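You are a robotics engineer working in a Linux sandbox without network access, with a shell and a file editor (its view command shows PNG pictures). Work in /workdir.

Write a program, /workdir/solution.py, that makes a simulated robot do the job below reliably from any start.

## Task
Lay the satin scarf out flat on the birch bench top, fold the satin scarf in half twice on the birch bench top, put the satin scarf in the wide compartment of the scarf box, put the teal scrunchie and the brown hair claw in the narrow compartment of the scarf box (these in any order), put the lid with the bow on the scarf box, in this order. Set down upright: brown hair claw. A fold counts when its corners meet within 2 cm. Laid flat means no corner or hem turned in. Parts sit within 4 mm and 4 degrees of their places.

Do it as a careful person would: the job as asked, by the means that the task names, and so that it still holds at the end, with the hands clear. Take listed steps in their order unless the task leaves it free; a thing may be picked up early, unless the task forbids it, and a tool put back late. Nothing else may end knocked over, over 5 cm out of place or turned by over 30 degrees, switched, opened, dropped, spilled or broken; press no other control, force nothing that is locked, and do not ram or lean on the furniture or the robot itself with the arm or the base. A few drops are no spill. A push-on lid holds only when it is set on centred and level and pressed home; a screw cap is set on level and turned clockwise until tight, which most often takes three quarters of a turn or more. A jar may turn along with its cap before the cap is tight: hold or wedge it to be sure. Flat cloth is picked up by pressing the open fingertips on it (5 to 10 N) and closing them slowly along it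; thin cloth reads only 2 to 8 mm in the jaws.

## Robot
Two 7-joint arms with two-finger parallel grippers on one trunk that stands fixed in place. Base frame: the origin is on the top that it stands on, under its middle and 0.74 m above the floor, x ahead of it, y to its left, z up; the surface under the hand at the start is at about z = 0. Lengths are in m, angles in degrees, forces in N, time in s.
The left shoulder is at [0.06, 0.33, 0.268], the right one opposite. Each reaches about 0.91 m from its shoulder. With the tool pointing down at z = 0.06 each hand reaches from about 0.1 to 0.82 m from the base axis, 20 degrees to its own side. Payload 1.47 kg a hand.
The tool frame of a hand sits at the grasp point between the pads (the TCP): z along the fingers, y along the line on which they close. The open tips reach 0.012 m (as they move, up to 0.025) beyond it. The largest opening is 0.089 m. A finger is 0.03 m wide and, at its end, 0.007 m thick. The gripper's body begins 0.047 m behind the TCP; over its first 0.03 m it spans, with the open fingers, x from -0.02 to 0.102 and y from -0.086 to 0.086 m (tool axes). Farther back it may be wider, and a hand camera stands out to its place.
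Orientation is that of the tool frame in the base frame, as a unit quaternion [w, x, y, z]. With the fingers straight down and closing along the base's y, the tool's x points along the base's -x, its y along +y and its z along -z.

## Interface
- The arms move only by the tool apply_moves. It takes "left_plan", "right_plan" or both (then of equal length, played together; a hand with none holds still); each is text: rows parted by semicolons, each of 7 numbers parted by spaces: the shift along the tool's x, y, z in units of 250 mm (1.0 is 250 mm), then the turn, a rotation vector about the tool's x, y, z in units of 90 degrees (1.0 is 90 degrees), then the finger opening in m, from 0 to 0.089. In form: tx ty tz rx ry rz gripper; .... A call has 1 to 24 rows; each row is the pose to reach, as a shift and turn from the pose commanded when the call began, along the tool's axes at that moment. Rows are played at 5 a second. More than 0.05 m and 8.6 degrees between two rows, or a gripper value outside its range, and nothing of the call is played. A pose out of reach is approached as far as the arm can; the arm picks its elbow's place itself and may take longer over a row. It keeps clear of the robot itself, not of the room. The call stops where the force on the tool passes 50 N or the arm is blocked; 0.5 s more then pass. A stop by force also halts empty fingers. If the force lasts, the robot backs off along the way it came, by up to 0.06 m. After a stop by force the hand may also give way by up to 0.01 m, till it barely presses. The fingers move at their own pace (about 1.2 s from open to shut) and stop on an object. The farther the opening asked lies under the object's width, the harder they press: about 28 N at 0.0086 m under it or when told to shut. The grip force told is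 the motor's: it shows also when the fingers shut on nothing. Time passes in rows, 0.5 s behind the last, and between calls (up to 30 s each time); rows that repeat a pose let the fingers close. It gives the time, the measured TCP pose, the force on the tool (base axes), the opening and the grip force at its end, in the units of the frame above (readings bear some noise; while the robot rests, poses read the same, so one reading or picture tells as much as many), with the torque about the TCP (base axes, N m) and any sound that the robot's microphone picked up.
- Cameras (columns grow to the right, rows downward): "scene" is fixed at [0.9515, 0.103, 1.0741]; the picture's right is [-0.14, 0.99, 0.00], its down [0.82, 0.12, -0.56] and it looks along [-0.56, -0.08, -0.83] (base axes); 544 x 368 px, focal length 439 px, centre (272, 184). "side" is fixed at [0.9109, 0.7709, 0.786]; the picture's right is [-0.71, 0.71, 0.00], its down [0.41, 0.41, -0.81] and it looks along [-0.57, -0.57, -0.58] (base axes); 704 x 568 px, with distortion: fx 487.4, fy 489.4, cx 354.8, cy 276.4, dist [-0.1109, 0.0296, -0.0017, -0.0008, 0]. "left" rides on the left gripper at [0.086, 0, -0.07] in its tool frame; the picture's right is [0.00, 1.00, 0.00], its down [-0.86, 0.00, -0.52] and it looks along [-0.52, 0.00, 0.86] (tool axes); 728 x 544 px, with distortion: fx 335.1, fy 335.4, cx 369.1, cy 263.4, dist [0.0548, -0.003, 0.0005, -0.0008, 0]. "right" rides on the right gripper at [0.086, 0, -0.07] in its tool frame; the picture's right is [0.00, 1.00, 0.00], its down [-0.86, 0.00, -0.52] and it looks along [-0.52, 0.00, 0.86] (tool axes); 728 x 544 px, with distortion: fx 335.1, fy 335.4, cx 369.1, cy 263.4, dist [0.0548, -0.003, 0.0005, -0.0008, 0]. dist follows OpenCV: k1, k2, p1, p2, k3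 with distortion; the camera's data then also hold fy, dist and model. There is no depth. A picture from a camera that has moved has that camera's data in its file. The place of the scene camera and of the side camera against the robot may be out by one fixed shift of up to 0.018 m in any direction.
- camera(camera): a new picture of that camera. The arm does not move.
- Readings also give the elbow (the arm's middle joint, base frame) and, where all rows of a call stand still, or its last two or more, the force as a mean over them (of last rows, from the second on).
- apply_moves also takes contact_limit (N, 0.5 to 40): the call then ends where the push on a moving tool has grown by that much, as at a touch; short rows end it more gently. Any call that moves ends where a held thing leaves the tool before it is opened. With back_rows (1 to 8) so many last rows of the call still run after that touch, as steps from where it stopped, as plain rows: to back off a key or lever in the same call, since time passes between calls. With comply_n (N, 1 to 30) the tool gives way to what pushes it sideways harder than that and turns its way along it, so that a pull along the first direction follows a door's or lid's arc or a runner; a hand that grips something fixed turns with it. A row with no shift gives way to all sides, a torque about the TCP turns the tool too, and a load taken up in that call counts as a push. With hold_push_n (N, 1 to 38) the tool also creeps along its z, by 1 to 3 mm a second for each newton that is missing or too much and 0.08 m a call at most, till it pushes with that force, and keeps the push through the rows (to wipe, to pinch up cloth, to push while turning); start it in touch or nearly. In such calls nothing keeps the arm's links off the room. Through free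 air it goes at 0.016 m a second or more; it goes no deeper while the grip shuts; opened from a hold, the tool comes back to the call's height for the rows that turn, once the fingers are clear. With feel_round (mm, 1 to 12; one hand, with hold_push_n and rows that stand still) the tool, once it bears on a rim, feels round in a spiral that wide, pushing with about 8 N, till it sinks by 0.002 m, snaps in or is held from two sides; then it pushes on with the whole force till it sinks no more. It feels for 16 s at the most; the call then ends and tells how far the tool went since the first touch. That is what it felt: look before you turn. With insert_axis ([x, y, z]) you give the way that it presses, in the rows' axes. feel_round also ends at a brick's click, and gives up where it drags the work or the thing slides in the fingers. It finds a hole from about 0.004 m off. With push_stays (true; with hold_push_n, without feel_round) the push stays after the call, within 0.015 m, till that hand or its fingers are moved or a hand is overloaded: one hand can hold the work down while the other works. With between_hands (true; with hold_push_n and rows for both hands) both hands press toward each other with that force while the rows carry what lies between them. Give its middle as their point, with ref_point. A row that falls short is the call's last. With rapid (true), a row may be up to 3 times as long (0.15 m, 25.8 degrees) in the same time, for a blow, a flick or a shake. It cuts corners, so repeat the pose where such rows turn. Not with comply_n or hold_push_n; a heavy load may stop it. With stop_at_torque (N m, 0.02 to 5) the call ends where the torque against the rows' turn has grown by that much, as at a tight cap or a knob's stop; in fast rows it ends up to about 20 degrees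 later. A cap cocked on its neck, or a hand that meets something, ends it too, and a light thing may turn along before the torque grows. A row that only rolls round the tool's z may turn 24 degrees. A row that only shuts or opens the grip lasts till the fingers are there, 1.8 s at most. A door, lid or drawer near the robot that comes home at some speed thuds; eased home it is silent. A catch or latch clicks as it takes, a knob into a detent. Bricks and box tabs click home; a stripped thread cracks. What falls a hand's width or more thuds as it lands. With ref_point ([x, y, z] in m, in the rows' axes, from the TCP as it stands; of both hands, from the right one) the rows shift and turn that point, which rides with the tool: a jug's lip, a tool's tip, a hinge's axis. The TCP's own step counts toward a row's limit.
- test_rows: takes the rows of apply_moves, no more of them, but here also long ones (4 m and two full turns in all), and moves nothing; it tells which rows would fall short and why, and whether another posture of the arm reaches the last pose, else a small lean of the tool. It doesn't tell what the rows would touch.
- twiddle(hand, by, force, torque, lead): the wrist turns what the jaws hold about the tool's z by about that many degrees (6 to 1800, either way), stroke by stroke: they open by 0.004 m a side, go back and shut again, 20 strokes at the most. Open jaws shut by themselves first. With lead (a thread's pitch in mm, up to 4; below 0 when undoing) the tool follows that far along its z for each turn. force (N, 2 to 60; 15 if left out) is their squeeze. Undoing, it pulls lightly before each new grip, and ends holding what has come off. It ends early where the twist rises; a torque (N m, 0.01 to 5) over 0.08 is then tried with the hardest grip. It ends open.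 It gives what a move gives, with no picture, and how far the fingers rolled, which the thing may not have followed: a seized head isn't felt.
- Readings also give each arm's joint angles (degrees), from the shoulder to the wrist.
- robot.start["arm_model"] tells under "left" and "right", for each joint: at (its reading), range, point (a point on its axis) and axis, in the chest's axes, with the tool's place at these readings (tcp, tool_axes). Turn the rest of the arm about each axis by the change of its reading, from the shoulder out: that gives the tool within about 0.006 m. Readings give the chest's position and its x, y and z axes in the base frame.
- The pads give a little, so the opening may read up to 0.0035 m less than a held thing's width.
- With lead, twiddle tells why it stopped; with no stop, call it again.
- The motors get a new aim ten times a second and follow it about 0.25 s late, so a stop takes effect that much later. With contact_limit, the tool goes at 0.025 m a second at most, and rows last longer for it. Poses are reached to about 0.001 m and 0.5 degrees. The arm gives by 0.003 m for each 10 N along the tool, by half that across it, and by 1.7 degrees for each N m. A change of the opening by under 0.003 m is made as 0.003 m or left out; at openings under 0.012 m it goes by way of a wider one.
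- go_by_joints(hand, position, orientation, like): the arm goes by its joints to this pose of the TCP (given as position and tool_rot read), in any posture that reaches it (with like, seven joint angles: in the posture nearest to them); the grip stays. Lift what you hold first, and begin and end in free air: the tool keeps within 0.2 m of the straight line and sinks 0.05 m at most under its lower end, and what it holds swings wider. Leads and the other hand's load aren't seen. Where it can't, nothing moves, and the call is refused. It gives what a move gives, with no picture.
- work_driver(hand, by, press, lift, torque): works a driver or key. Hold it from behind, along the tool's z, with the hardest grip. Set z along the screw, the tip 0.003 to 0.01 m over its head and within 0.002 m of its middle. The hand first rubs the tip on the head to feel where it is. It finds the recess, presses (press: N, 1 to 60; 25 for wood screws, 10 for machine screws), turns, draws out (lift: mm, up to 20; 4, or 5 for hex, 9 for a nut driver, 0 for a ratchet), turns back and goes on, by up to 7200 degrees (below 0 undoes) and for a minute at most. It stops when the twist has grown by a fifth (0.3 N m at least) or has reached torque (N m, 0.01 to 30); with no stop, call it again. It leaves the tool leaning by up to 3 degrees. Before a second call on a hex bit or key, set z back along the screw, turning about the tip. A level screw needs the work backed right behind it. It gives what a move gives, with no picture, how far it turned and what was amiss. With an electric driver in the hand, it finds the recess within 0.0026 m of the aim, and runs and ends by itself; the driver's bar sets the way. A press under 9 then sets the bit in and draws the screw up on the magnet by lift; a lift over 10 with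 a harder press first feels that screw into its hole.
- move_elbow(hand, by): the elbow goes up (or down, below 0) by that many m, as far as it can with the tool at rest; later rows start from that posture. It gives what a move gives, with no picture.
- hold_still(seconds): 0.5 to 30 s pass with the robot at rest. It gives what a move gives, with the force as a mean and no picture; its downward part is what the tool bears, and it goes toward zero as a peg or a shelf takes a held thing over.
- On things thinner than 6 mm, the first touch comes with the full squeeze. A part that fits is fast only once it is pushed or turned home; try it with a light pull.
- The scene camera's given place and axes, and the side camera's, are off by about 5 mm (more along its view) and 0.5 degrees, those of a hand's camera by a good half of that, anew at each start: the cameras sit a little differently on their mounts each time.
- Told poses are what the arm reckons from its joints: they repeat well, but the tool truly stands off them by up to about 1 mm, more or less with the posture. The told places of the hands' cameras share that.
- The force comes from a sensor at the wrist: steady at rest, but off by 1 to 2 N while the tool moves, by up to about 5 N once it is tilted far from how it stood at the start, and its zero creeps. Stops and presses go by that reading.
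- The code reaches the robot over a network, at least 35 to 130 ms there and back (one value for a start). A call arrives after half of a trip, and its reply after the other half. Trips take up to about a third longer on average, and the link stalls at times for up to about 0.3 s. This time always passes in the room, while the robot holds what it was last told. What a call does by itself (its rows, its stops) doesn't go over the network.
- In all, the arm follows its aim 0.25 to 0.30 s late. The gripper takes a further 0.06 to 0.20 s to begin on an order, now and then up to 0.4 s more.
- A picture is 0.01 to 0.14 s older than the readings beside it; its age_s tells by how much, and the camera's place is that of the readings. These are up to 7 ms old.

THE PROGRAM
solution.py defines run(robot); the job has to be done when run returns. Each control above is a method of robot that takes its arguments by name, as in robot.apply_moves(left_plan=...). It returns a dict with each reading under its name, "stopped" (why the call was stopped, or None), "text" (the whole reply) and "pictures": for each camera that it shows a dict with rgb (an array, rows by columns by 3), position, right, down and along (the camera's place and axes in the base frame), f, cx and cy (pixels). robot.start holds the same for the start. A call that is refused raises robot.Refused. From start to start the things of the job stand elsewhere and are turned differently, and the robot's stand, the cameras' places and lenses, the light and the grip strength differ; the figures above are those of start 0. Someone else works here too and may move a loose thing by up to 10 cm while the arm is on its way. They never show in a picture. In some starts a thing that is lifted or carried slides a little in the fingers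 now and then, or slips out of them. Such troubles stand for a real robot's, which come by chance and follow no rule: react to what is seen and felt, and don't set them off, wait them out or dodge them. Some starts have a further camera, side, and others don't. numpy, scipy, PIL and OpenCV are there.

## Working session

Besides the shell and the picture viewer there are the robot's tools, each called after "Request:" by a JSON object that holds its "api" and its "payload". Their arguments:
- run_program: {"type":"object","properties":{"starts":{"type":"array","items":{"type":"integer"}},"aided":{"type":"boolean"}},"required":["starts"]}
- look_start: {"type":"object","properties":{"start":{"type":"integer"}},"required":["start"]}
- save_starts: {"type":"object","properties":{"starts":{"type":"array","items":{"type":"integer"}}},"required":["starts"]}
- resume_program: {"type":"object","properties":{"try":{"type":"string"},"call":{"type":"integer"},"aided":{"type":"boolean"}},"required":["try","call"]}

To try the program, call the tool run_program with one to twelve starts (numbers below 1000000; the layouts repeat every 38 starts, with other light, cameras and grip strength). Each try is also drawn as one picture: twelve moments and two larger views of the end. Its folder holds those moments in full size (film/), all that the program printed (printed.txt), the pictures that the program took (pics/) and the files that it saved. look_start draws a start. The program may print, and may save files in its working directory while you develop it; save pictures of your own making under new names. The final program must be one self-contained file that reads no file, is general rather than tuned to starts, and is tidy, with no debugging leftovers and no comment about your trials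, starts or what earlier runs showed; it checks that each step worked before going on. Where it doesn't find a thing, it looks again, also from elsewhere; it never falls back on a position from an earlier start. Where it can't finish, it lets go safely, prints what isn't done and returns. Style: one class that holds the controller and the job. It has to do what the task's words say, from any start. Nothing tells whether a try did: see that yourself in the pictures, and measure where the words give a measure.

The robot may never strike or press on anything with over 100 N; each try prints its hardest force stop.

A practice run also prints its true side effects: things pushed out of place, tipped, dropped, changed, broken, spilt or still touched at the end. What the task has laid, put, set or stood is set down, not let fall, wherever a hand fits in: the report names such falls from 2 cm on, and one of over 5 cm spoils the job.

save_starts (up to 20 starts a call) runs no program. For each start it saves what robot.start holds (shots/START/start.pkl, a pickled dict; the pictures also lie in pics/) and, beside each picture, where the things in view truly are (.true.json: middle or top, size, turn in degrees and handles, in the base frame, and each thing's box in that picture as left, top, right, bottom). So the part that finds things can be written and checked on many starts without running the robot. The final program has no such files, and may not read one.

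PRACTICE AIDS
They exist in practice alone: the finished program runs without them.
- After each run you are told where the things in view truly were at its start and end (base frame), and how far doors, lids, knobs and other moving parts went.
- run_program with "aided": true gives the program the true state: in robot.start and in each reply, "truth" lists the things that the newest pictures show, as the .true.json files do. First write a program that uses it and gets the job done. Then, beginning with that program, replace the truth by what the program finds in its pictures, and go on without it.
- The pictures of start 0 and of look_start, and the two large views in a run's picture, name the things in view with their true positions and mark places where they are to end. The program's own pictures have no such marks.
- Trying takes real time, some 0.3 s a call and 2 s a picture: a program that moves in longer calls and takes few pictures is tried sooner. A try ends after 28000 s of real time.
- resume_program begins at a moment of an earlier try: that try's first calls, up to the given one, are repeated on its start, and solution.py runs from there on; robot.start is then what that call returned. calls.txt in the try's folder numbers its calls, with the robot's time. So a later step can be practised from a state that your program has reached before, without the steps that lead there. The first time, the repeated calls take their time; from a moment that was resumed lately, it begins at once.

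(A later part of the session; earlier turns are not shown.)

```bash
cd /workdir/dev; cat src/a_head.py src/b_arm.py
```

```text
"""Spread a scarf, fold it twice, box it with a scrunchie and a hair claw, and put the lid on.

A hand pose is six numbers: the place of the shut fingertips, the heading of the tool's x axis (the side of
its camera) in degrees, and the level vector, in degrees, by which the wrist leans from over the tips.
"""
import itertools
from collections import namedtuple

import cv2
import numpy as np
from scipy import ndimage
from scipy.optimize import least_squares
from scipy.spatial.transform import Rotation

HANDS = ("left", "right")
SIDE = {"left": 1, "right": -1}
OTHER = {"left": "right", "right": "left"}

# The robot
OPEN = 0.088
TIP = 0.026
TIP_HALF_WIDTH = 0.012
CAMERA = np.array([0.086, 0.0, -0.07 - TIP])
SIGHT = np.array([-0.342, 0.0, 0.94])
UPPER_ARM, FOREARM, FOREARM_KINK, WRIST_OFFSET, WRIST_TO_TIP = 0.2977, 0.3512, 12.75, 0.076, 0.273
HAND_BALLS = np.array([
    [0, 0, -0.025, 0.022], [0, 0.04, -0.09, 0.028], [0, -0.04, -0.09, 0.028], [0, 0.02, -0.14, 0.04],
    [0, -0.02, -0.14, 0.04], [0, 0, -0.2, 0.052], [0, 0, -0.27, 0.052], [0.086, 0, -0.105, 0.026],
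    [0.055, 0, -0.14, 0.02], [-0.048, 0, -0.16, 0.028]])
REST_JOINTS = [-25, -15, 0, 138, 0, 56]
GIVE = 0.0003
CLEAR_HEIGHT = 0.085
MAX_STRAIN = 6.0

# The things
SCARF = 0.35
BITE = 0.036
GRIP_DEPTH = 0.036
PINCH_PUSH = 7
FOLD_INSET = {1: 0.06, 2: 0.027}
FOLD_BITE = {1: BITE, 2: 0.069}
CREASE_DEPTH, CREASE_BITE, CREASE_LEAN = 0.04, 0.057, 3
SIZE = {"box": np.array([0.290, 0.216, 0.042]), "lid": np.array([0.2245, 0.2985, 0.0175])}
WALL, FLOOR, BEVEL, DIVIDER, RIBBON, SKIRT = 0.0033, 0.004, 0.001, 0.0695, 0.023, 0.014
WIDE_MIDDLE, NARROW_MIDDLE = -0.037, 0.106
JAWS_FOR = {"lid": 0.05, "claw": 0.05, "scrunchie": 0.085}
GRIP_HEIGHT = {"lid": 0.02, "claw": 0.005, "scrunchie": 0.005}

# The bench and its map
BENCH_DEPTH = 0.835
CELL = 0.005
MAP = np.moveaxis(np.mgrid[-0.2:1.0:CELL, -0.9:0.95:CELL], 0, -1)

# How hanging cloth is laid: where the grips end, the way they go, by how much the cloth is turned on the way,
# how far it hangs, how high it is carried, how high the surface lies, how the hands lean at the end,
# and how far the cloth is dragged so that its hems trail.
Lay = namedtuple("Lay", "end ahead turn hang top floor lean drag", defaults=[0.0, 0.0, 0.03])


class Unfinished(Exception):
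    """A step of the job could not be done."""


def unit(v):
    v = np.asarray(v, float)
    return v / np.maximum(np.linalg.norm(v, axis=-1, keepdims=True), 1e-9)


def length(v):
    return np.linalg.norm(v, axis=-1)


def dot(a, b):
    return np.sum(a * b, axis=-1)


def cross(a, b):
    return a[..., 0] * b[..., 1] - a[..., 1] * b[..., 0]


def heading(v):
    v = np.asarray(v)
    return np.degrees(np.arctan2(v[..., 1], v[..., 0]))


def way(angle):
    return np.stack([np.cos(np.radians(angle)), np.sin(np.radians(angle))], axis=-1)


def leftward(v):
    return np.stack([-v[..., 1], v[..., 0]], axis=-1)


def wrap(angle, period=360):
    return (angle + period / 2) % period - period / 2


def over(value, limit):
    return np.maximum(value - limit, 0)


def pose(xy, z, yaw, lean=(0, 0)):
    return np.array([xy[0], xy[1], z, yaw, lean[0], lean[1]], float)


def shifted(hand_pose, xy=(0, 0), z=0.0):
    return hand_pose + pose(xy, z, 0)


def tip_reach(opening):
    """The fingers swing on an arc: how far their tips stand out at an opening."""
    return np.sqrt(0.055**2 - (opening / 2 - 0.009) ** 2)


def oblong(middles, turn, size):
    """Places spread over oblongs of a size."""
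    own = np.mgrid[-0.5:0.5:7j, -0.5:0.5:7j].reshape(2, -1).T * size
    return np.asarray(middles)[..., None, :] + own @ way([turn, turn + 90])


def outside(places, middle, turn, size):
    """How far places lie outside an oblong."""
    return (np.abs((places - middle) @ way([turn, turn + 90]).T) - np.divide(size, 2)).max(axis=-1)


class ScarfJob:
    """The controller of both arms, and the job."""

    def __init__(self, robot):
        self.robot = robot
        self.state = robot.start
        chest = np.array(self.state["chest position"])
        self.shoulder = {h: chest + self.state["arm_model"][h]["point"][0] for h in HANDS}
        self.aim = {h: self.measured(h) for h in HANDS}
        self.opening = {h: OPEN for h in HANDS}
        self.mount = {name: np.zeros(6) for name in HANDS + ("scene",)}
        self.chance = np.random.default_rng(0)
        self.unrest = 0.0
        self.places = {}
        self.front_edge = None
        self.clearance = None
        self.work_place = self.scarf_place = np.array([0.4, 0.0])
        self.work_turn = 0.0
        self.fold_ways = []

    # ---- The arms' geometry

    @staticmethod
    def rotation(poses):
        poses = np.asarray(poses)
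        zero = np.zeros(poses.shape[:-1])
        lean = Rotation.from_rotvec(np.stack([-poses[..., 5], poses[..., 4], zero], axis=-1), degrees=True)
        return lean * Rotation.from_euler("ZX", np.stack([poses[..., 3], zero + 180], axis=-1), degrees=True)

    def bearing(self, hand, place):
        return heading(np.asarray(place)[..., :2] - self.shoulder[hand][:2])

    def measured(self, hand):
        w, x, y, z = self.state[hand + "_tool_rot"]
        turn = Rotation.from_quat([x, y, z, w])
        along = turn.apply([0, 0, 1])
        tip = self.state[hand + "_position"] + TIP * along
        lean = -unit(along[:2]) * heading([-along[2], length(along[:2])])
        yaw = heading((Rotation.from_rotvec([lean[1], -lean[0], 0], degrees=True) * turn).apply([1, 0, 0]))
        near = self.bearing(hand, tip) + SIDE[hand] * self.state[hand + "_joint angles"][6]
        return pose(tip, tip[2], near + wrap(yaw - near), lean)

    def arm_shape(self, hand, poses):
        """Balls that enclose hand and forearm, and how awkward each pose is for the arm with its elbow up."""
        axes = self.rotation(poses).as_matrix()
        along, shoulder = axes[:, :, 2], self.shoulder[hand]
        flange = poses[:, :3] - WRIST_TO_TIP * along
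        outward = unit((flange - shoulder) * [1, 1, 0])
        forearm = outward
        for _ in range(3):
            offset = forearm + 0.5 * outward
            offset = unit(offset - dot(offset, along)[:, None] * along)
            wrist = flange - WRIST_OFFSET * offset
            reach, line = length(wrist - shoulder), unit(wrist - shoulder)
            upward = unit([0, 0, 1] - line[:, 2:] * line)
            rise = np.arccos(np.clip((reach**2 + FOREARM**2 - UPPER_ARM**2) / (2 * reach * FOREARM), -1, 1))[:, None]
            elbow = wrist - FOREARM * (line * np.cos(rise) - upward * np.sin(rise))
            rise = rise + np.radians(FOREARM_KINK)
            forearm = line * np.cos(rise) - upward * np.sin(rise)
        bend = np.degrees(np.arctan2(dot(forearm, offset), dot(forearm, along)))
        roll = np.abs(poses[:, 3] - heading(outward))
        centres = np.concatenate([poses[:, None, :3] + np.einsum("nij,kj->nki", axes, HAND_BALLS[:, :3]),
                                  np.linspace(wrist, elbow, 5, axis=1)[:, :4]], axis=1)
        radii = np.r_[HAND_BALLS[:, 3], [0.058] * 4]
        to_trunk = (length(centres[..., :2]) - radii).min(axis=1)
        girth = radii[:-4] + 0.05 * (centres[:, :-4, 2] > 0.17)
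        to_bases = np.min([(length(centres[:, :-4, :2] - base[:2]) - girth).min(axis=1)
                           for base in self.shoulder.values()], axis=0)
        to_wall = BENCH_DEPTH - np.maximum((self.behind_edge(centres[..., :2]) + radii).max(axis=1),
                                           self.behind_edge(elbow[:, :2]))
        strain = (20 * over(reach, 0.59) + 600 * over(reach, 0.632) + 10 * over(0.23, reach) + 300 * over(0.17, reach)
                  + 0.05 * over(20, bend) + 0.3 * over(5, bend) + 0.02 * over(roll, 100) + 0.4 * over(roll, 155)
                  + 20 * over(dot(shoulder - elbow, outward), 0.07) + 500 * over(0.067, poses[:, 2] + axes[:, 2] @ CAMERA)
                  + 300 * over(0.075, to_trunk) + 300 * over(0.09, to_bases) + 200 * over(0.06, to_wall))
        return centres, radii, strain

    def easy_lean(self, hand, place, z):
        """The lean that brings a far place within reach, or keeps the wrist clear of the robot at a near one."""
        outward = place - self.shoulder[hand][:2]
        far = np.sqrt(0.59**2 - np.minimum(z, 0.5) ** 2) + WRIST_OFFSET
        lean = 200 * over(0.26, length(outward)) - np.minimum(200 * over(length(outward), far), 55)
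        return unit(outward) * lean[..., None] + unit(place) * 200 * over(0.2, length(place))[..., None]

    def along_jaws(self, hand, towards):
        """The level direction of the line of the jaws, in the sense nearer to the given one."""
        line = leftward(way(self.aim[hand][3]))
        return line if line @ towards > 0 else -line

    def strain(self, paths):
        """How awkward paths of equal length, by hand, are at their worst, nearness of the arms included."""
        shapes = [self.arm_shape(hand, np.atleast_2d(path)) for hand, path in paths.items()]
        total = sum(shape[2].max() for shape in shapes)
        return total + self.crowding(*shapes).max() if len(shapes) == 2 else total

    @staticmethod
    def crowding(one, other):
        gap = (length(one[0][:, :, None] - other[0][:, None]) - one[1][:, None] - other[1]).min(axis=(1, 2))
        return 30 * over(0.03, gap) + 600 * over(0.012, gap)

    def easiest(self, choices):
        """From lists of (cost, path) by hand, the paths that go best together, and their strain.

        The jaws are the same after half a turn, so each path is also tried that way round.
        """
        short_lists = []
        for hand, options in choices.items():
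            rated = []
            for cost, path in options:
                path = np.atleast_2d(path)
                roll = np.mean(path[:, 3] - self.bearing(hand, path))
                for wanted in (wrap(roll), wrap(roll + 180)):
                    turned = path + pose((0, 0), 0, wanted - roll)
                    shape = self.arm_shape(hand, turned)
                    detour = 0.001 * abs(turned[0, 3] - self.aim[hand][3]) + self.unrest * (self.chance.random() - 0.5)
                    rated.append((cost + detour + shape[2].max(), turned, shape))
            short_lists.append(sorted(rated, key=lambda entry: entry[0])[:12])
        best, idle = (np.inf, None), [self.resting_shape(hand) for hand in HANDS if hand not in choices]
        for group in itertools.product(*short_lists):
            cost = sum(entry[0] for entry in group)
            if cost < best[0]:
                cost += self.crowding(*[entry[2] for entry in group], *idle).max()
            if cost < best[0]:
                best = (cost, {hand: entry[1] for hand, entry in zip(choices, group)})
        return best

    # ---- Moving

    def force(self, hand):
        return np.array(self.state.get(hand + "_mean force", self.state[hand + "_wrist_force"]))

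    def gap(self, hand):
        return self.state[hand + "_finger_gap"]

    def rows_text(self, hand, poses, openings):
        start = self.rotation(self.aim[hand])
        turns = self.rotation(poses)
        shifts = poses[:, :3] - turns.apply([0, 0, TIP]) - self.aim[hand][:3] + start.apply([0, 0, TIP])
        rows = np.c_[start.inv().apply(shifts) / 0.25, (start.inv() * turns).as_rotvec(degrees=True) / 90, openings]
        return "; ".join(" ".join(f"{value:.5f}" for value in row) for row in rows)

    def play(self, rows, openings=None, **options):
        """Play rows of poses, by hand. True if the hands got to the end of them."""
        count = len(next(iter(rows.values())))
        rows = {hand: np.array(poses) for hand, poses in rows.items()}
        openings = {hand: np.broadcast_to((openings or {}).get(hand, self.opening[hand]), count) for hand in rows}
        for part in np.array_split(np.arange(count), -(-count // 24)):
            plans = {hand + "_plan": self.rows_text(hand, rows[hand][part], openings[hand][part]) for hand in rows}
            self.state = self.robot.apply_moves(**plans, **options)
            arrived = not self.state["stopped"]
            for hand in rows:
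                wanted, now = rows[hand][part[-1]], self.measured(hand)
                miss = length(now[:3] - wanted[:3]) + 0.002 * length(now[3:] - wanted[3:])
                miss -= 0.0006 * length(self.force(hand))
                self.opening[hand] = openings[hand][part[-1]]
                self.aim[hand] = now if self.state["stopped"] or "hold_push_n" in options or miss > 0.003 else wanted
                arrived = arrived and (miss < 0.012 or "hold_push_n" in options)
            if not arrived:
                return False
        return True

    def move(self, paths, step=0.035, openings=None, rest=0, **options):
        """Go in straight lines through poses, by hand, in steps of a row."""
        keys = {hand: np.vstack([self.aim[hand], path]) for hand, path in paths.items()}
        legs = np.array([np.diff(path, axis=0) for path in keys.values()])
        counts = np.maximum(length(legs[..., :3]) / step, (np.abs(legs[..., 3]) + length(legs[..., 4:])) / 8.4)
        counts = np.maximum(np.ceil(counts.max(axis=0)), 1).astype(int)
        rows = {hand: np.vstack([np.linspace(a, b, n + 1)[1:] for a, b, n in zip(path, path[1:], counts)]
                                + [path[-1]] * rest) for hand, path in keys.items()}
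        return self.play(rows, openings, **options)

    def set_jaws(self, hands, opening):
        for _ in range(3):
            if self.play({hand: [self.aim[hand]] for hand in hands}, {hand: opening for hand in hands}):
                break

    def rest_pose(self, hand, roll=0.0):
        return pose(self.shoulder[hand][:2] + 0.38 * way(25 * SIDE[hand]), 0.12, 25 * SIDE[hand] + roll)

    def resting_shape(self, hand):
        return self.arm_shape(hand, self.rest_pose(hand)[None])

    def route(self, hand, goal):
        """Long rows to a pose: up clear of the things, then round the shoulder."""
        def leg(start, end):
            count = max(length(end[:3] - start[:3]) / 0.075, (abs(end[3] - start[3]) + length(end[4:] - start[4:])) / 22)
            return np.linspace(start, end, int(count) + 2)

        rise = self.aim[hand][None]
        if rise[0, 2] < CLEAR_HEIGHT - 0.01:
            place = rise[0, :2]
            rise = leg(rise[0], pose(place, CLEAR_HEIGHT, rise[0, 3], self.easy_lean(hand, place, CLEAR_HEIGHT)))
        rows = leg(rise[-1], goal)
        ends = rows[[0, -1], :2] - self.shoulder[hand][:2]
        rows[:, :2] = self.shoulder[hand][:2] + (np.linspace(*length(ends), len(rows))[:, None]
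                                                 * way(np.linspace(*heading(ends), len(rows))))
        rows[1:-1, 0] = np.maximum(rows[1:-1, 0], np.sqrt(over(0.22**2, rows[1:-1, 1] ** 2)))
        return np.vstack([rise[1:], rows[1:]])

    def travel(self, goals, opening=OPEN):
        """Bring empty hands to poses through the air; a hand without a goal gets out of the way."""
        openings = {hand: opening for hand in goals}
        goals = {hand: goals.get(hand, self.rest_pose(hand)) for hand in HANDS}
        for tolerated in (1, MAX_STRAIN, np.inf):
            if not any(map(self.wound_up, HANDS)) and self.play_apart(goals, openings, tolerated):
                return
            self.withdraw({hand: self.rest_pose(hand, goal[3] - self.bearing(hand, goal)) for hand, goal in goals.items()})
        raise Unfinished("the arms cannot get to where they are needed")

    def wound_up(self, hand):
        joints = self.state[hand + "_joint angles"]
        return max(abs(joints[2]), abs(joints[4])) > 85 or joints[5] < 0

    def withdraw(self, goals):
        """Bring both hands to poses at the side; an arm that is stuck or wound up goes by its joints."""
        self.play_apart(goals)
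        for hand, goal in goals.items():
            if length(self.aim[hand][:3] - goal[:3]) > 0.02:
                self.play({hand: self.route(hand, goal)}, rapid=True)
        for hand, goal in goals.items():
            if self.wound_up(hand) or length(self.aim[hand][:3] - goal[:3]) > 0.02:
                self.state = self.robot.go_by_joints(
                    hand=hand, position=shifted(goal, z=0.08)[:3].tolist(),
                    orientation=np.roll(self.rotation(goal).as_quat(), 1).tolist(),
                    like=REST_JOINTS + [float(SIDE[hand] * (goal[3] - self.bearing(hand, goal)))])
                self.aim[hand] = self.measured(hand)

    def raise_elbows(self):
        """An elbow drifts sideways as its hand turns; bring it back up, clear of the wall and the other arm."""
        for hand in HANDS:
            flange = self.aim[hand][:3] - self.rotation(self.aim[hand]).apply([0, 0, WRIST_TO_TIP])
            if abs(cross(way(self.bearing(hand, flange)), self.state[hand + "_elbow"] - self.shoulder[hand])) > 0.06:
                self.state = self.robot.move_elbow(hand=hand, by=0.3)

    def play_apart(self, goals, openings=None, tolerated=np.inf):
        """Go to both goals together or, where the arms would meet, one after the other. True if the hands got there."""
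        routes, timings = {hand: self.route(hand, goals[hand]) for hand in HANDS}, []
        for waits in ({}, {"left": len(routes["right"])}, {"right": len(routes["left"])}):
            count = max(waits.get(hand, 0) + len(routes[hand]) for hand in HANDS)
            rows = {hand: np.vstack([self.aim[hand]] * waits.get(hand, 0) + [routes[hand]]
                                    + [routes[hand][-1]] * count)[:count] for hand in HANDS}
            crowding = self.crowding(*[self.arm_shape(hand, rows[hand]) for hand in HANDS])
            timings.append((crowding.max() - crowding[-1] + 0.7 * bool(waits), rows))
        crowding, rows = min(timings, key=lambda timing: timing[0])
        if crowding > tolerated:
            return False
        arrived = self.play(rows, openings, rapid=True)
        self.raise_elbows()
        return arrived
```

```bash
cd /workdir/dev; cat src/c_see.py src/d_things.py
```

```text
    # ---- Seeing

    def picture(self, camera):
        return dict(self.robot.camera(camera=camera)["pictures"][camera], camera=camera,
                    gap=self.state.get(camera + "_finger_gap"))

    def lens(self, picture):
        """The camera's place and axes, corrected for how it sits on its mount, and its matrix and distortion."""
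        mount = self.mount[picture["camera"]]
        axes = np.column_stack([picture["right"], picture["down"], picture["along"]])
        matrix = np.array([[picture["f"], 0, picture["cx"]], [0, picture.get("fy", picture["f"]), picture["cy"]],
                           [0, 0, 1]])
        return (picture["position"] + axes @ mount[:3], axes @ cv2.Rodrigues(mount[3:])[0], matrix,
                np.array(picture.get("dist", np.zeros(5)), float))

    def rays(self, picture, pixels):
        """The directions of pixels in the camera's axes."""
        flat = cv2.undistortPoints(np.array(pixels, float).reshape(-1, 1, 2), *self.lens(picture)[2:])[:, 0]
        return np.c_[flat, np.ones(len(flat))]

    def on_level(self, picture, pixels, z=0.0):
        place, axes = self.lens(picture)[:2]
        rays = self.rays(picture, pixels) @ axes.T
        return place[:2] + rays[:, :2] * (z - place[2]) / np.minimum(rays[:, 2:], -0.02)

    def to_pixels(self, picture, places, z=0.0):
        place, axes, matrix, (k1, k2, p1, p2, k3) = self.lens(picture)
        seen = (np.asarray(places) - place[:2]) @ axes[:2] + np.multiply.outer(z - place[2], axes[2])
        x, y = np.moveaxis(seen[..., :2] / np.maximum(seen[..., 2:], 1e-3), -1, 0)
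        square = np.minimum(x * x + y * y, 3)
        gain = 1 + square * (k1 + square * (k2 + square * k3)) + np.clip(2 * p1 * y + 2 * p2 * x, -0.1, 0.1)
        return np.stack([x * gain + p2 * square, y * gain + p1 * square], axis=-1) * matrix.diagonal()[:2] + matrix[:2, 2]

    @staticmethod
    def in_clear_view(picture, pixels):
        """Which pixels lie inside the picture and, for a hand's camera, off its fingers."""
        rows, columns = picture["rgb"].shape[:2]
        x, y, gap = pixels[..., 0], pixels[..., 1], picture["gap"]
        inside = (x > 1) & (x < columns - 2) & (y > 1) & (y < rows - 2)
        if gap is None:
            return inside
        aside, below = np.abs(x - picture["cx"]) / picture["f"], (y - picture["cy"]) / picture["f"]
        fingers = (below > 0.08 + 0.68 * gap) & (aside > 3.4 * gap) & (aside < 4.8 * gap + 1.1 * below)
        return inside & (below < 0.72) & ~fingers

    def sampled(self, picture, image, places, z=0.0):
        """An image's values at a table of places, and which of these are in view."""
        pixels = self.to_pixels(picture, places, z).astype(np.float32)
        seen = self.in_clear_view(picture, pixels)
        return cv2.remap(image.astype(np.float32), pixels, None, cv2.INTER_LINEAR) * seen, seen

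    @staticmethod
    def channels(picture, blur=0.7):
        return cv2.GaussianBlur(picture["rgb"].astype(np.float32), (0, 0), blur).transpose(2, 0, 1)

    def teal(self, picture):
        red, green, blue = self.channels(picture)
        return (np.minimum(green, blue) - red > 0.2 * (green + 15)) & (blue < 1.5 * green)

    def maroon(self, picture):
        red, green, blue = self.channels(picture) + 8
        return (red > 1.2 * green) & (blue > 1.05 * green)

    def brown(self, picture):
        red, green, blue = self.channels(picture) + 8
        mask = ndimage.binary_opening((red > 1.24 * green) & (blue < 0.8 * green) & (red > 2 * blue))
        glint = 2 * int(0.005 * picture["f"] / picture["position"][2]) + 3
        return cv2.morphologyEx(np.uint8(mask), cv2.MORPH_CLOSE, cv2.getStructuringElement(cv2.MORPH_ELLIPSE, (glint, glint)))

    def wood(self, picture):
        red, green, blue = self.channels(picture, 1.2) + 8
        return (red > 0.95 * green) & (red < 1.45 * green) & (blue < 0.905 * green) & (red > 1.12 * blue) & (green > 45)

    @staticmethod
    def blobs(mask):
        found = cv2.findContours(mask.astype(np.uint8), cv2.RETR_EXTERNAL, cv2.CHAIN_APPROX_NONE)[0]
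        return [contour[:, 0] for contour in found if len(contour) > 8]

    @staticmethod
    def area(outline):
        return cv2.contourArea(outline.astype(np.float32))

    def view_pose(self, hand, place, distance, yaws=range(-180, 180, 15)):
        """The easiest pose, and its strain, that shows a place from above in the part of the picture free of fingers."""
        yaws, tilts = np.array(list(itertools.product(yaws, (0, 10, -10, 20, -20))), float).T
        leans = tilts[:, None] * way(self.bearing(hand, place)) + heading(SIGHT[::-2]) * way(yaws)
        poses = np.c_[np.zeros((len(yaws), 3)), yaws, leans]
        poses[:, :3] = np.r_[place, 0] - self.rotation(poses).apply(CAMERA + distance * SIGHT)
        poses[:, 3] = self.bearing(hand, poses) + wrap(yaws - self.bearing(hand, poses))
        shape = self.arm_shape(hand, poses)
        strain = (shape[2] + self.crowding(shape, self.resting_shape(OTHER[hand])) + 0.1 * np.abs(tilts)
                  + 0.002 * np.abs(poses[:, 3] - self.aim[hand][3]) + self.unrest * self.chance.random(len(poses)))
        return strain.min(), poses[strain.argmin()]

    def look_down(self, place, distance, hands=HANDS):
        views = {hand: self.view_pose(hand, place, distance) for hand in hands}
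        hand = min(views, key=lambda name: views[name][0])
        self.travel({hand: views[hand][1]})
        return self.picture(hand)

    # ---- The box and its lid. A thing's pose is like a hand's, with the middle of its foot for a place.

    def placed(self, thing, points):
        """Points given in a thing's own axes, as level places and heights."""
        points = thing[:3] + np.multiply(points, [1, -1, -1]) @ self.rotation(thing).as_matrix().T
        return points[..., :2], points[..., 2]

    def rough_pose(self, name, picture, foot):
        """Where the pattern of maroon that the box or the lid makes fits a picture best."""
        maroon, seen = self.sampled(picture, self.maroon(picture), MAP, foot + 0.02)
        evidence = 2 * (cv2.dilate(maroon, np.ones((3, 3))) if name == "box" else maroon) - seen
        around = np.moveaxis(np.mgrid[-42:43, -42:43], 0, -1) * CELL
        best = (-np.inf,)
        for yaw in range(0, 180, 3):
            beyond = outside(around, 0, yaw, SIZE[name][:2])
            if name == "box":
                parts = [(2, np.abs(beyond + 0.002) < 0.004), (-1.5, beyond < -0.035)]
            else:
                ribbons = (np.abs(around @ way([yaw, yaw + 90]).T).min(axis=-1) < RIBBON / 2) & (beyond < 0)
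                parts = [(2, (beyond < 0) & ~ribbons), (-1, ribbons)]
            parts.append((-0.5, np.abs(beyond - 0.017) < 0.008))
            fit = cv2.filter2D(evidence, -1, sum(weight * part / part.sum() for weight, part in parts))
            if fit.max() > best[0]:
                best = (fit.max(), pose(MAP.reshape(-1, 2)[fit.argmax()], foot, yaw))
        return best[1]

    def maroon_edges(self, name, thing, picture):
        """Points where the thing's maroon ends as the camera sees it, and the ways out of it, in its own axes."""
        size, top, lines = SIZE[name][:2], SIZE[name][2] - BEVEL, []
        eye = self.rotation(thing).inv().apply(picture["position"] - thing[:3])[:2] * [1, -1]
        for out in way(np.arange(0, 360, 90)):
            half = np.abs(out) @ size / 2
            steps = np.linspace(-0.44, 0.44, 36) * (np.abs(leftward(out)) @ size)
            within = eye @ out < half
            outer = (half, top if within else 3 * BEVEL, out, steps)
            if name == "box":
                inner = (half - WALL, FLOOR if within else top, -out, steps)
            else:
                inner = (RIBBON / 2, top, -out, steps[np.abs(steps) > 0.05])
            for offset, z, outward, along in (inner, outer):
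                lines += [np.r_[offset * out + step * leftward(out), z, outward, 0] for step in along]
        return np.hsplit(np.array(lines), 2)

    def edge_marks(self, name, thing, picture, reach):
        """Find those edges within reach of where they should be: their points, pixels and normals in the picture."""
        def pixels_of(own):
            return self.to_pixels(picture, *self.placed(thing, own))

        points, outward = self.maroon_edges(name, thing, picture)
        red, green, blue = self.channels(picture, 0.9)
        steps = np.linspace(-reach, reach, 41)
        shade, seen = self.sampled(picture, 2 * green - red - blue,
                                   *self.placed(thing, points[:, None] + steps[:, None] * outward[:, None]))
        slope = ndimage.gaussian_filter1d(shade, 1.5, axis=1, order=1) * ndimage.minimum_filter1d(seen, 9, axis=1)
        weight = over(slope, 0.6 * slope.max(axis=1, keepdims=True)) + 1e-9
        found = points + (weight @ steps / weight.sum(axis=1))[:, None] * outward
        pixels = pixels_of(found)
        normals = leftward(unit(pixels_of(found + 0.002 * np.cross([0, 0, 1], outward)) - pixels))
        beside = (pixels[:, None] + np.c_[[-4, -2, -1, 4]] * normals[:, None]).astype(np.float32)
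        maroon = cv2.remap(self.maroon(picture).astype(np.float32), beside, None, cv2.INTER_LINEAR) > 0.5
        good = seen[:, 15:26].all(axis=1) & maroon[:, :3].any(axis=1) & ~maroon[:, 3]
        return points[good], pixels[good], normals[good]

    def misfit(self, thing, picture, marks):
        points, pixels, normals = marks
        return dot(self.to_pixels(picture, *self.placed(thing, points)) - pixels, normals)

    def exact_pose(self, name, picture, thing):
        """Fit the box or the lid to its edges, from a pose near the true one. None if they do not fit."""
        freedom = np.array([0.02, 0.02, 0.01, 10, 3, 3] if name == "lid" else [0.02, 0.02, 0.001, 10, 0, 0])
        for reach in (0.016, 0.009, 0.005, 0.005):
            marks = self.edge_marks(name, thing, picture, reach)
            fit = least_squares(lambda change: np.r_[self.misfit(thing + freedom * change, picture, marks), change],
                                np.zeros(6), loss="soft_l1", f_scale=0.4)
            thing = thing + freedom * fit.x
        fitting = np.abs(fit.fun[:-6]) < max(1.2, 0.0008 * picture["f"] / length(picture["position"] - thing[:3]))
        points, _, normals = (part[fitting] for part in marks)
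        inner = outside(points[:, :2], 0, 0, SIZE[name][:2]) < -0.002
        enough = fitting.sum() > max(65, 0.65 * len(fitting)) and inner.sum() > 25
        return thing if enough and np.linalg.eigvalsh(normals.T @ normals)[0] > 15 else None

    def calibrate(self, hand, name, pictures):
        """Work out how a hand's camera sits on its mount, from its views of one thing from several sides."""
        def misfits(change):
            self.mount[hand] = change[:6] * [0.003, 0.003, 0.005, 0.005, 0.005, 0.005]
            self.places[name] = first + pose(0.02 * change[6:8], -first[2], 5 * change[8])
            return np.concatenate([change] + [self.misfit(self.places[name], *view) for view in zip(pictures, marks)])

        first, change = self.places[name], np.zeros(9)
        for reach in (0.014, 0.007, 0.005):
            marks = [self.edge_marks(name, self.places[name], picture, reach) for picture in pictures]
            change = least_squares(misfits, change, loss="soft_l1", f_scale=0.6).x
            misfits(change)

    def face_narrow_end(self, pictures):
        """Turn the box's pose toward the end where the pale divider hides a strip of the walls."""
        def maroon_at(end):
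            points = np.array([[[end * DIVIDER, side * (SIZE["box"][1] / 2 - WALL - 0.002), z]
                                for z in np.linspace(0.018, 0.03, 5)] for side in (-1, 1)])
            return sum(self.sampled(picture, self.maroon(picture), *self.placed(self.places["box"], points))[0].sum()
                       for picture in pictures)

        self.places["box"][3] += 180 * (maroon_at(1) > maroon_at(-1))

    def in_box(self, along, across=0.0):
        return self.placed(self.places["box"], [along, across, 0])[0]

    # ---- Finding things

    def small_thing(self, name, picture):
        """The pose of the patch that has the colour and the size of the claw or the scrunchie, or None."""
        mask, size = (self.brown(picture), (0.029, 0.045)) if name == "claw" else (self.teal(picture), (0.053, 0.056))
        best = (0.55, None)
        for blob in self.blobs(mask):
            outline = self.on_level(picture, blob, 0.018).astype(np.float32)
            middle, sides, turn = cv2.minAreaRect(outline)
            doubt = np.abs(np.sort(sides) / size - 1).max() + 2 * over(0.4, self.area(outline) / np.prod(size))
            if doubt < best[0] and self.behind_edge(middle) > 0 and self.in_clear_view(picture, blob).all():
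                best = (doubt, pose(middle, FLOOR, turn + 90 * (sides[1] > sides[0])))
        return best[1]

    def spot(self, name, picture):
        """A thing's pose in a picture, or None; it is noted as the thing's place."""
        last = self.places.get(name)
        if name in SIZE:
            found = None if last is None else self.exact_pose(name, picture, last)
            for foot in (0, 0.02, 0.04) if name == "lid" else (0,):
                if found is None:
                    found = self.exact_pose(name, picture, self.rough_pose(name, picture, foot))
        else:
            found = self.small_thing(name, picture)
        if found is not None:
            if last is not None:
                found[3] = last[3] + wrap(found[3] - last[3], 180)
            self.places[name] = found
        return found

    def look_round(self):
        """Pictures of the whole bench, each time from somewhat other places."""
        for hand, place in (("left", (0.44, 0.5)), ("left", (0.44, 0.2)), ("right", (0.38, -0.05)), ("right", (0.42, -0.42))):
            yield self.look_down(place + self.chance.uniform(-0.03, 0.03, 2), 0.52, [hand])

    def locate(self, name):
        """Look at a thing from right above it; where it is gone, look for it all over the bench."""
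        for _ in range(5):
            last = self.places.pop(name, None) if name not in SIZE else self.places.get(name)
            found = None
            if last is not None:
                found = self.spot(name, self.look_down(last[:2], 0.33 if name in SIZE else 0.22))
            if found is None:
                any(self.spot(name, picture) is not None for picture in self.look_round())
            elif length(found[:2] - last[:2]) < 0.03:
                return found
        raise Unfinished(f"the {name} is nowhere to be seen")

    # ---- The bench

    def behind_edge(self, places):
        """How far places lie behind the bench's front edge."""
        outward, offset = self.front_edge
        return offset - np.asarray(places) @ outward

    def wood_map(self, pictures):
        """The cells of the map that look like the bench top in any picture, and those that any picture shows."""
        woods, seens = zip(*[self.sampled(picture, self.wood(picture), MAP) for picture in pictures])
        return ndimage.binary_opening(np.max(woods, axis=0) > 0.5), np.any(seens, axis=0)

    def find_front_edge(self, pictures):
        """The line ahead of the robot along which most wood ends."""
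        wood, seen = self.wood_map(pictures)
        fall = -np.stack(np.gradient(ndimage.gaussian_filter(1.0 * wood, 1)), axis=-1)
        border = (length(fall) > 0.1) & ndimage.binary_erosion(seen, iterations=4)
        best = (-np.inf,)
        for outward in way(np.arange(-70, 70.1, 0.5)):
            votes, offsets = np.histogram(MAP[border] @ outward, np.arange(0.3, 0.9, CELL), weights=fall[border] @ outward)
            votes = ndimage.gaussian_filter1d(votes, 1)
            if votes.max() > best[0]:
                best = (votes.max(), outward, offsets[votes.argmax()] + CELL / 2)
        self.front_edge = best[1:]

    def map_bench(self, pictures):
        """Map how far each cell is from the bench's edges and from the things that are to stay where they are."""
        self.find_front_edge(pictures)
        free = self.wood_map(pictures)[0].astype(np.uint8)
        for name, size in SIZE.items():
            free[outside(MAP, self.places[name][:2], self.places[name][3], size[:2]) < 0.005] = 1
        for outline, _ in map(self.scarf_in, pictures):
            if outline is not None:
                cv2.fillPoly(free, [np.int32((outline - MAP[0, 0])[:, ::-1] / CELL)], 1)
        taken = ndimage.binary_opening(free == 0, iterations=3, border_value=1) | (self.behind_edge(MAP) < 0)
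        for name in set(self.places) - set(SIZE):
            taken |= length(MAP - self.places[name][:2]) < 0.045
        self.clearance = CELL * (ndimage.distance_transform_edt(~taken) - ndimage.distance_transform_edt(taken))

    def room(self, places, names=("box", "lid")):
        """How far places are from all that is mapped and from the named things."""
        cells = np.moveaxis((places - MAP[0, 0]) / CELL, -1, 0)
        return np.min([ndimage.map_coordinates(self.clearance, cells, order=1, cval=-1)]
                      + [outside(places, self.places[name][:2], self.places[name][3], SIZE[name][:2]) for name in names],
                      axis=0)

    def survey(self):
        self.find_front_edge([self.picture("scene")])
        pictures = list(self.look_round())
        for name, picture in itertools.product(("box", "lid", "claw", "scrunchie"), pictures[1::2] + pictures[::2]):
            if name not in self.places:
                self.spot(name, picture)
        for hand in HANDS:
            for name in set(SIZE) - set(self.places):
                self.locate(name)
            name = min(SIZE, key=lambda thing: length(self.places[thing][:2] - self.shoulder[hand][:2] - (0.4, 0)))
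            views = [(self.spot(name, picture), picture) for picture in pictures if picture["camera"] == hand]
            for side in (-1, 1):
                place = np.maximum(self.places[name][:2], (0.26, -np.inf))
                yaws = self.bearing(hand, place) + side * np.arange(45, 91, 15)
                self.travel({hand: self.view_pose(hand, place, 0.29, yaws)[1]})
                pictures.append(self.picture(hand))
                views.append((self.spot(name, pictures[-1]), pictures[-1]))
            self.calibrate(hand, name, [picture for found, picture in views
                                        if found is not None and length((found - self.places[name])[:2]) < 0.022])
        self.face_narrow_end(pictures)
        self.map_bench(pictures)
```

```bash
cd /workdir/dev; cat src/e_scarf.py src/f_cloth.py
```

```text
    # ---- The scarf as it lies

    def scarf_in(self, picture, z=0.001):
        """The outline of the largest teal patch, anticlockwise in steps of 2 mm, and whether all of it is in view."""
        mask = np.uint8(self.teal(picture))
        if "scrunchie" in self.places:
            ring = self.places["scrunchie"][:2] + 0.034 * way(np.arange(0, 360, 20))
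            pixels = np.vstack([self.to_pixels(picture, ring, z) for z in (0.005, 0.022)])
            cv2.fillConvexPoly(mask, cv2.convexHull(np.int32(np.clip(pixels, -999, 9999))), 0)
        patches = [(self.on_level(picture, blob, z), blob) for blob in self.blobs(mask)]
        patches = [patch for patch in patches if self.behind_edge(patch[0].mean(axis=0)) > 0]
        outline, blob = max(patches, key=lambda patch: self.area(patch[0]), default=(None, None))
        if outline is None or self.area(outline) < 0.008:
            return None, False
        if cv2.contourArea(outline.astype(np.float32), oriented=True) < 0:
            outline = outline[::-1]
        outline = ndimage.gaussian_filter1d(outline, 1.0, axis=0, mode="wrap")
        outline = np.vstack([outline, outline[0]])
        run = np.r_[0, np.cumsum(length(np.diff(outline, axis=0)))]
        outline = np.column_stack([np.interp(np.arange(0, run[-1], 0.002), run, axis) for axis in outline.T])
        return outline, self.in_clear_view(picture, blob).all()

    def look_at_scarf(self):
        for _ in range(4):
            picture = self.look_down(self.scarf_place, 0.59)
            outline, whole = self.scarf_in(picture)
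            if outline is None:
                self.travel({})
                picture = self.picture("scene")
                outline = self.scarf_in(picture)[0]
            if outline is not None:
                self.scarf_place = np.array(cv2.minEnclosingCircle(outline.astype(np.float32))[0])
            if whole:
                break
        if outline is None:
            raise Unfinished("the scarf is nowhere to be seen")
        self.spot("box", picture)
        return outline, picture

    def tips_of(self, outline, picture):
        """The outline's points as (doubt, index, place, way inward); a bare corner of one layer has little doubt."""
        def angles(span):
            ahead, behind = np.roll(outline, -span, axis=0) - outline, np.roll(outline, span, axis=0) - outline
            return np.degrees(np.arctan2(cross(ahead, behind), dot(ahead, behind))) % 360

        close, middle, wide = angles(4), angles(9), angles(20)
        shade = np.log(self.channels(picture, 0.8)[1] + 10)
        creases = np.hypot(*np.gradient(shade))
        tips = []
        for index in np.flatnonzero((close == ndimage.minimum_filter1d(close, 11, mode="wrap")) & (middle < 150)):
            around = np.roll(outline, -index, axis=0) - outline[index]
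            ahead, behind = unit(around[15]), unit(around[-15])
            inward = way(heading(ahead) + (heading(behind) - heading(ahead)) % 360 / 2)
            crooked = np.abs(cross(ahead, around[:22])).max() + np.abs(cross(behind, around[-21:])).max()
            fan = outline[index] + np.arange(0.012, 0.05, 0.002)[:, None, None] * way(
                heading(inward) + np.linspace(-0.3, 0.3, 15) * min(wide[index], 120))
            x, y = self.to_pixels(picture, fan.reshape(-1, 2)).T
            creased = np.percentile(ndimage.map_coordinates(creases, [y, x], order=1), 97)
            doubt = (over(abs(middle[index] - 92), 6) / 20 + over(abs(wide[index] - 88), 8) / 25
                     + over(close[index], 108) / 15 + over(crooked, 0.005) / 0.01 + over(creased, 0.04) / 0.06)
            tips.append((doubt, index, outline[index] - 0.002 * inward, inward))
        return sorted(tips, key=lambda tip: tip[0])

    @staticmethod
    def corners_of(outline):
        """The four corners of a roughly oblong outline, anticlockwise."""
        turn = cv2.minAreaRect(outline.astype(np.float32))[2]
        return np.array([outline[np.argmax(outline @ out)] + 0.002 * out for out in way(turn + np.arange(45, 360, 90))])

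    def lies_flat(self, outline):
        corners = self.corners_of(outline)
        sides = length(corners - np.roll(corners, 1, axis=0))
        diagonals = length(corners[:2] - corners[2:])
        return (self.area(outline) > 0.962 * SCARF**2 and sides.min() > SCARF - 0.019
                and diagonals.min() > SCARF * 2**0.5 - 0.026)

    # ---- Handling cloth. A grip is a place and the way along the jaws that points into the cloth.

    @staticmethod
    def pinch_poses(place, inward, lean_cost=0.06):
        """Poses, with their costs, that pinch at a place; the hand may lean about the line of its jaws."""
        ridge = leftward(inward)
        return [(lean_cost * abs(lean), pose(place - np.sign(lean) * 0.6 * TIP_HALF_WIDTH * ridge,
                                             TIP_HALF_WIDTH * np.sin(np.radians(abs(lean))), heading(ridge), lean * ridge))
                for lean in (0, 9, -9, 18, -18)]

    def press_down(self, poses, push):
        """Set the fingertips on a surface with a given force."""
        self.move({hand: shifted(poses[hand], z=0.015) for hand in poses})
        unloaded = {hand: self.force(hand)[2] for hand in poses}
        self.move({hand: shifted(poses[hand], z=-GIVE * push) for hand in poses}, step=0.005, contact_limit=push + 4)
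        for _ in range(3):
            deeper = {hand: min(GIVE * (push + unloaded[hand] - self.force(hand)[2]),
                                self.aim[hand][2] - poses[hand][2] + GIVE * push + 0.003) for hand in poses}
            if max(map(abs, deeper.values())) < 2 * GIVE:
                break
            self.move({hand: shifted(self.aim[hand], z=-deeper[hand]) for hand in poses})

    def pinch(self, poses, bite, tries=1, sweep=np.zeros(2), push=PINCH_PUSH):
        """Pinch up cloth at the given poses; gives the hands that hold some.

        With a sweep, one finger stays put and pins the cloth while the other goes that way and ploughs it up.
        """
        starts = {hand: shifted(poses[hand], -sweep * bite / 2) for hand in poses}
        self.travel({hand: shifted(starts[hand], z=CLEAR_HEIGHT) for hand in poses}, bite)
        empty = list(poses)
        for attempt in range(tries):
            if attempt:
                bite += 0.016
                self.set_jaws(empty, bite)
            self.press_down({hand: shifted(starts[hand], z=tip_reach(bite) - tip_reach(0)) for hand in empty}, push)
            self.slide_jaws(empty, np.r_[np.arange(bite - 0.004, 0.01, -0.004), 0, 0], sweep)
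            jammed = [hand for hand in empty if self.gap(hand) > 0.006]
            if jammed:
                self.slide_jaws(jammed, np.array([0.02, 0.02, 0, 0, 0]), twist=4)
            self.move({hand: shifted(self.aim[hand], z=0.014) for hand in empty}, step=0.007)
            empty = [hand for hand in poses if not self.holding([hand])]
            if not empty:
                break
        return self.holding(poses)

    def slide_jaws(self, hands, openings, sweep=np.zeros(2), twist=0.6):
        """Take the jaws through openings while their tips stay on the surface, working them to and fro a little."""
        first = self.opening[hands[0]]
        rises = tip_reach(np.maximum(openings, 0.018)) - tip_reach(max(first, 0.018)) - 0.0003
        steps = np.array([pose(sweep * (first - opening) / 2, rise, twist * (-1) ** row * (row < len(openings) - 2))
                          for row, (opening, rise) in enumerate(zip(openings, rises))])
        if not self.play({hand: self.aim[hand] + steps for hand in hands}, {hand: openings for hand in hands}):
            self.set_jaws(hands, openings[-1])

    def holding(self, hands):
        return [hand for hand in hands if 0.0009 < self.gap(hand) < 0.02]

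    def let_go(self, outward, opening):
        """Open the jaws low over the cloth, giving the bite back outward, and rise."""
        steps = ((0.15, 0), (0.35, 0), (0.5, 0), (0.6, 0.005), (0.6, 0.02), (0.6, 0.05), (0.6, CLEAR_HEIGHT))
        rows = {hand: [shifted(self.aim[hand], share * out * opening, z) for share, z in steps]
                for hand, out in outward.items()}
        if not self.play(rows, {hand: opening for hand in outward}):
            self.set_jaws(outward, opening)

    def carry_path(self, hand, grip, middle, lay, stretch=1.0):
        """From a grip, up till the cloth hangs free, round to the start of the lay, and down so that it trails out."""
        hanging = np.r_[1 + 0.015 / lay.hang, 0.9, 0.72, 0.5, 0.025 / lay.hang, 0]
        behind = lay.hang * hanging + lay.drag * hanging**3
        lifted = np.linspace(middle, self.scarf_place, 3)
        middles = np.vstack([lifted[1:], np.linspace(lifted[-1], lay.end - behind[0] * lay.ahead, 5)[1:],
                             lay.end - behind[:, None] * lay.ahead])
        heights = np.r_[lay.top / 2, [lay.top] * 5, np.maximum(lay.hang * hanging, 0.007) + lay.floor]
        turns = lay.turn * np.r_[0, np.linspace(0, 1, 5), [1] * 6]
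        aside = stretch * length(grip[:2] - middle)
        outward = way(heading(grip[:2] - middle) + turns)
        places = middles + aside * outward
        leans = self.easy_lean(hand, places, heights) + outward * (aside > 0.02) * 380 * over(0.09, aside)
        leans[-2:] += lay.lean * lay.ahead
        return np.vstack([grip, shifted(grip, z=CLEAR_HEIGHT), np.c_[places, heights, grip[3] + turns, leans]])

    def plan_carry(self, grips, lays):
        """The cost, the grip poses by hand and the lay that are easiest, from a list of (cost, lay)."""
        middle = np.mean([grip[0] for grip in grips.values()], axis=0)
        best = (np.inf, None, None)
        for cost, lay in sorted(lays, key=lambda entry: entry[0]):
            if cost < best[0]:
                strain, paths = self.easiest({hand: [(extra, self.carry_path(hand, grip, middle, lay))
                                                     for extra, grip in self.pinch_poses(*grips[hand])] for hand in grips})
                if cost + strain < best[0]:
                    best = (cost + strain, {hand: path[0] for hand, path in paths.items()}, lay)
        return best

    def carry(self, poses, lay, stretch=0.98, taut=False, opening=BITE):
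        """Carry the pinched cloth, lay it down and let go. False if a hand lost it or fell short on the way."""
        middle = np.mean([grip[:2] for grip in poses.values()], axis=0)

        def follow(first, last, **options):
            paths = {hand: self.carry_path(hand, poses[hand], middle, lay, stretch)[first:last] for hand in poses}
            return self.holding(poses) == list(poses) and self.move(paths, **options)

        going = True
        if taut:
            going = follow(2, 4, step=0.04, rest=2)
            if going:
                stretch = self.pull_taut() / length(poses["left"][:2] - poses["right"][:2])
        if going and follow(4 if taut else 2, 8, step=0.04) and follow(8, None) and self.holding(poses) == list(poses):
            self.let_go({hand: self.along_jaws(hand, lay.ahead) for hand in poses}, opening)
            self.scarf_place = lay.end - lay.ahead * (lay.hang / 2 - 0.015)
            self.fold_ways = [angle + lay.turn for angle in self.fold_ways]
            return True
        self.put_cloth_down()
        return False

    def pull_taut(self):
        """Part the hands till the hem between them is straight; gives a width at which it is just slack."""
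        def between():
            return self.aim["left"][:2] - self.aim["right"][:2]

        def tension():
            return (self.force("right") - self.force("left"))[:2] @ unit(between()) / 2

        for _ in range(2):
            room = SCARF - 0.06 - length(between())
            if tension() > 0.8 or room < 0.003 or len(self.holding(HANDS)) < 2:
                break
            self.move({hand: shifted(self.aim[hand], SIDE[hand] * unit(between()) * room / 2) for hand in HANDS},
                      step=0.003, contact_limit=1.5)
        return length(between()) - (0.004 + 0.0008 * tension()) * (tension() > 0.8)

    def diagonal_lays(self, inward):
        """The lays that trail the scarf from one corner across the work area."""
        lays = []
        for ahead in way(self.work_turn + np.arange(45, 360, 90)):
            turn = wrap(heading(-ahead) - heading(inward))
            lay = Lay(self.work_place + 0.2 * ahead, ahead, np.clip(turn, -90, 90), 0.36, 0.46)
            lays.append((0.004 * abs(turn), lay))
        return lays

    def put_cloth_down(self):
        """Lay down whatever cloth is still held, in the work area if the arms get there."""
        hands = self.holding(HANDS)
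        if len(hands) == 1 and self.aim[hands[0]][2] > 0.03:
            hand, other = hands[0], OTHER[hands[0]]
            away = unit(self.aim[other][:2] - self.aim[hand][:2])
            self.move({other: shifted(self.aim[other], 0.05 * away)}, openings={other: OPEN})
            self.play({other: self.route(other, self.rest_pose(other))}, rapid=True)
            self.scarf_place = self.aim[hand][:2]
            paths = [self.carry_path(hand, self.aim[hand], self.scarf_place, lay._replace(turn=0))[4:]
                     for _, lay in self.diagonal_lays(away)]
            self.move({hand: min(paths, key=lambda path: self.strain({hand: path}))})
        if hands and self.aim[hands[0]][2] > 0.03:
            shift = self.work_place - np.mean([self.aim[hand][:2] for hand in hands], axis=0)
            self.move({hand: shifted(self.aim[hand], shift, 0.02 - self.aim[hand][2]) for hand in hands})
        self.set_jaws(HANDS, 0.05)
        self.scarf_place = self.work_place

    # ---- Laying the scarf flat

    @staticmethod
    def pairs_of(tips, outline):
        """Pairs of tips, in anticlockwise order, with the doubt that they are the two ends of one hem."""
        pairs = []
        for one, other in itertools.permutations(tips, 2):
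            apart = length(one[2] - other[2])
            arc = np.roll(outline, -one[1], axis=0)[:(other[1] - one[1]) % len(outline)]
            if 0.13 < apart < SCARF + 0.02 and len(arc) < len(outline) / 2:
                bulge = over(cross(arc - one[2], unit(other[2] - one[2])), 0.008).mean()
                doubts = np.minimum(sorted([one[0], other[0]]), 2.5)
                pairs.append((doubts @ (1, 0.6) + 9 * over(SCARF - 0.015, apart) + bulge / 0.02, one, other))
        return sorted(pairs, key=lambda pair: pair[0])

    def room_to_pinch(self, place, inward):
        return self.room(place + np.c_[[0.015, 0.06]] * inward).min() > 0.013

    def plan_spread(self, tips):
        """Plan to hang the scarf from one tip, or two in anticlockwise order, and lay it out with the same face up."""
        grips = [(place + GRIP_DEPTH * inward, inward) for _, _, place, inward in tips]
        if len(tips) == 1:
            lays = self.diagonal_lays(grips[0][1])
        else:
            lays = []
            for ahead in way(self.work_turn + np.arange(0, 360, 90)):
                turn = wrap(heading(-ahead) - heading(leftward(grips[1][0] - grips[0][0])))
                lays.append((0.003 * abs(turn), Lay(self.work_place + 0.148 * ahead, ahead, turn, 0.325, 0.42)))
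        return min((self.plan_carry(dict(zip(hands, grips)), lays) for hands in (HANDS, HANDS[::-1])),
                   key=lambda plan: plan[0])

    def spread_once(self, outline, picture, unrest):
        tips = [tip for tip in self.tips_of(outline, picture) if self.room_to_pinch(tip[2], tip[3])][:9]
        choices = self.pairs_of(tips, outline)[:7] + [(6 + tip[0], tip) for tip in tips[:4]]
        choices = [(doubt + unrest * self.chance.random(), chosen) for doubt, *chosen in choices]
        best = (np.inf,)
        for doubt, chosen in sorted(choices, key=lambda choice: choice[0]):
            if doubt < best[0]:
                strain, poses, lay = self.plan_spread(chosen)
                if strain < MAX_STRAIN and doubt + strain / 4 < best[0]:
                    best = (doubt + strain / 4, chosen, poses, lay)
        if len(best) > 1:
            self.spread(*best[1:])
        return len(best) > 1

    def spread(self, tips, poses, lay):
        slack = len(tips) == 2 and length(tips[0][2] - tips[1][2]) < SCARF - 0.015
        if self.pinch(poses, BITE + 0.006 * slack, 2) == list(poses):
            self.carry(poses, lay, taut=slack)
        else:
            self.set_jaws(poses, BITE)

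    def shake_out(self, outline):
        """Hang the scarf from a light pinch of its top layer, so that folds fall open, and trail it over the work area."""
        middle, plans = outline.mean(axis=0), []
        loose_side, self.fold_ways = way(self.fold_ways).sum(axis=0), []
        for place in self.chance.choice(outline, 30):
            inward = unit(middle - place)
            grip = (place + 0.045 * inward, inward)
            if abs(self.room(grip[0][None])[0]) > 0.03 and self.behind_edge(grip[0]) > 0.04:
                for hand in HANDS:
                    strain, poses, lay = self.plan_carry({hand: grip}, self.diagonal_lays(inward))
                    if strain < 2 * MAX_STRAIN:
                        plans.append((strain + self.chance.random() - 60 * (place - middle) @ loose_side, poses, lay))
        if not plans:
            raise Unfinished("the scarf is out of reach")
        _, poses, lay = min(plans, key=lambda plan: plan[0])
        if self.pinch(poses, 0.03, 2, push=5):
            self.carry(poses, lay)

    def lay_flat(self):
        widest, fruitless = 0, 0
        for attempt in itertools.count():
            outline, picture = self.look_at_scarf()
            if self.lies_flat(outline) and self.plan_fold(self.corners_of(outline), 1)[0] < 2 * MAX_STRAIN:
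                return outline
            if attempt == 12:
                raise Unfinished("the scarf does not lie flat")
            area = self.area(outline)
            fruitless = fruitless + 1 if area < min(1.05 * widest, 0.65 * SCARF**2) else 0
            widest = max(widest, area)
            if self.fold_ways or fruitless == 2 or not self.spread_once(outline, picture, min(0.4 * over(attempt, 2), 1.5)):
                self.shake_out(outline)
                widest = 0
```

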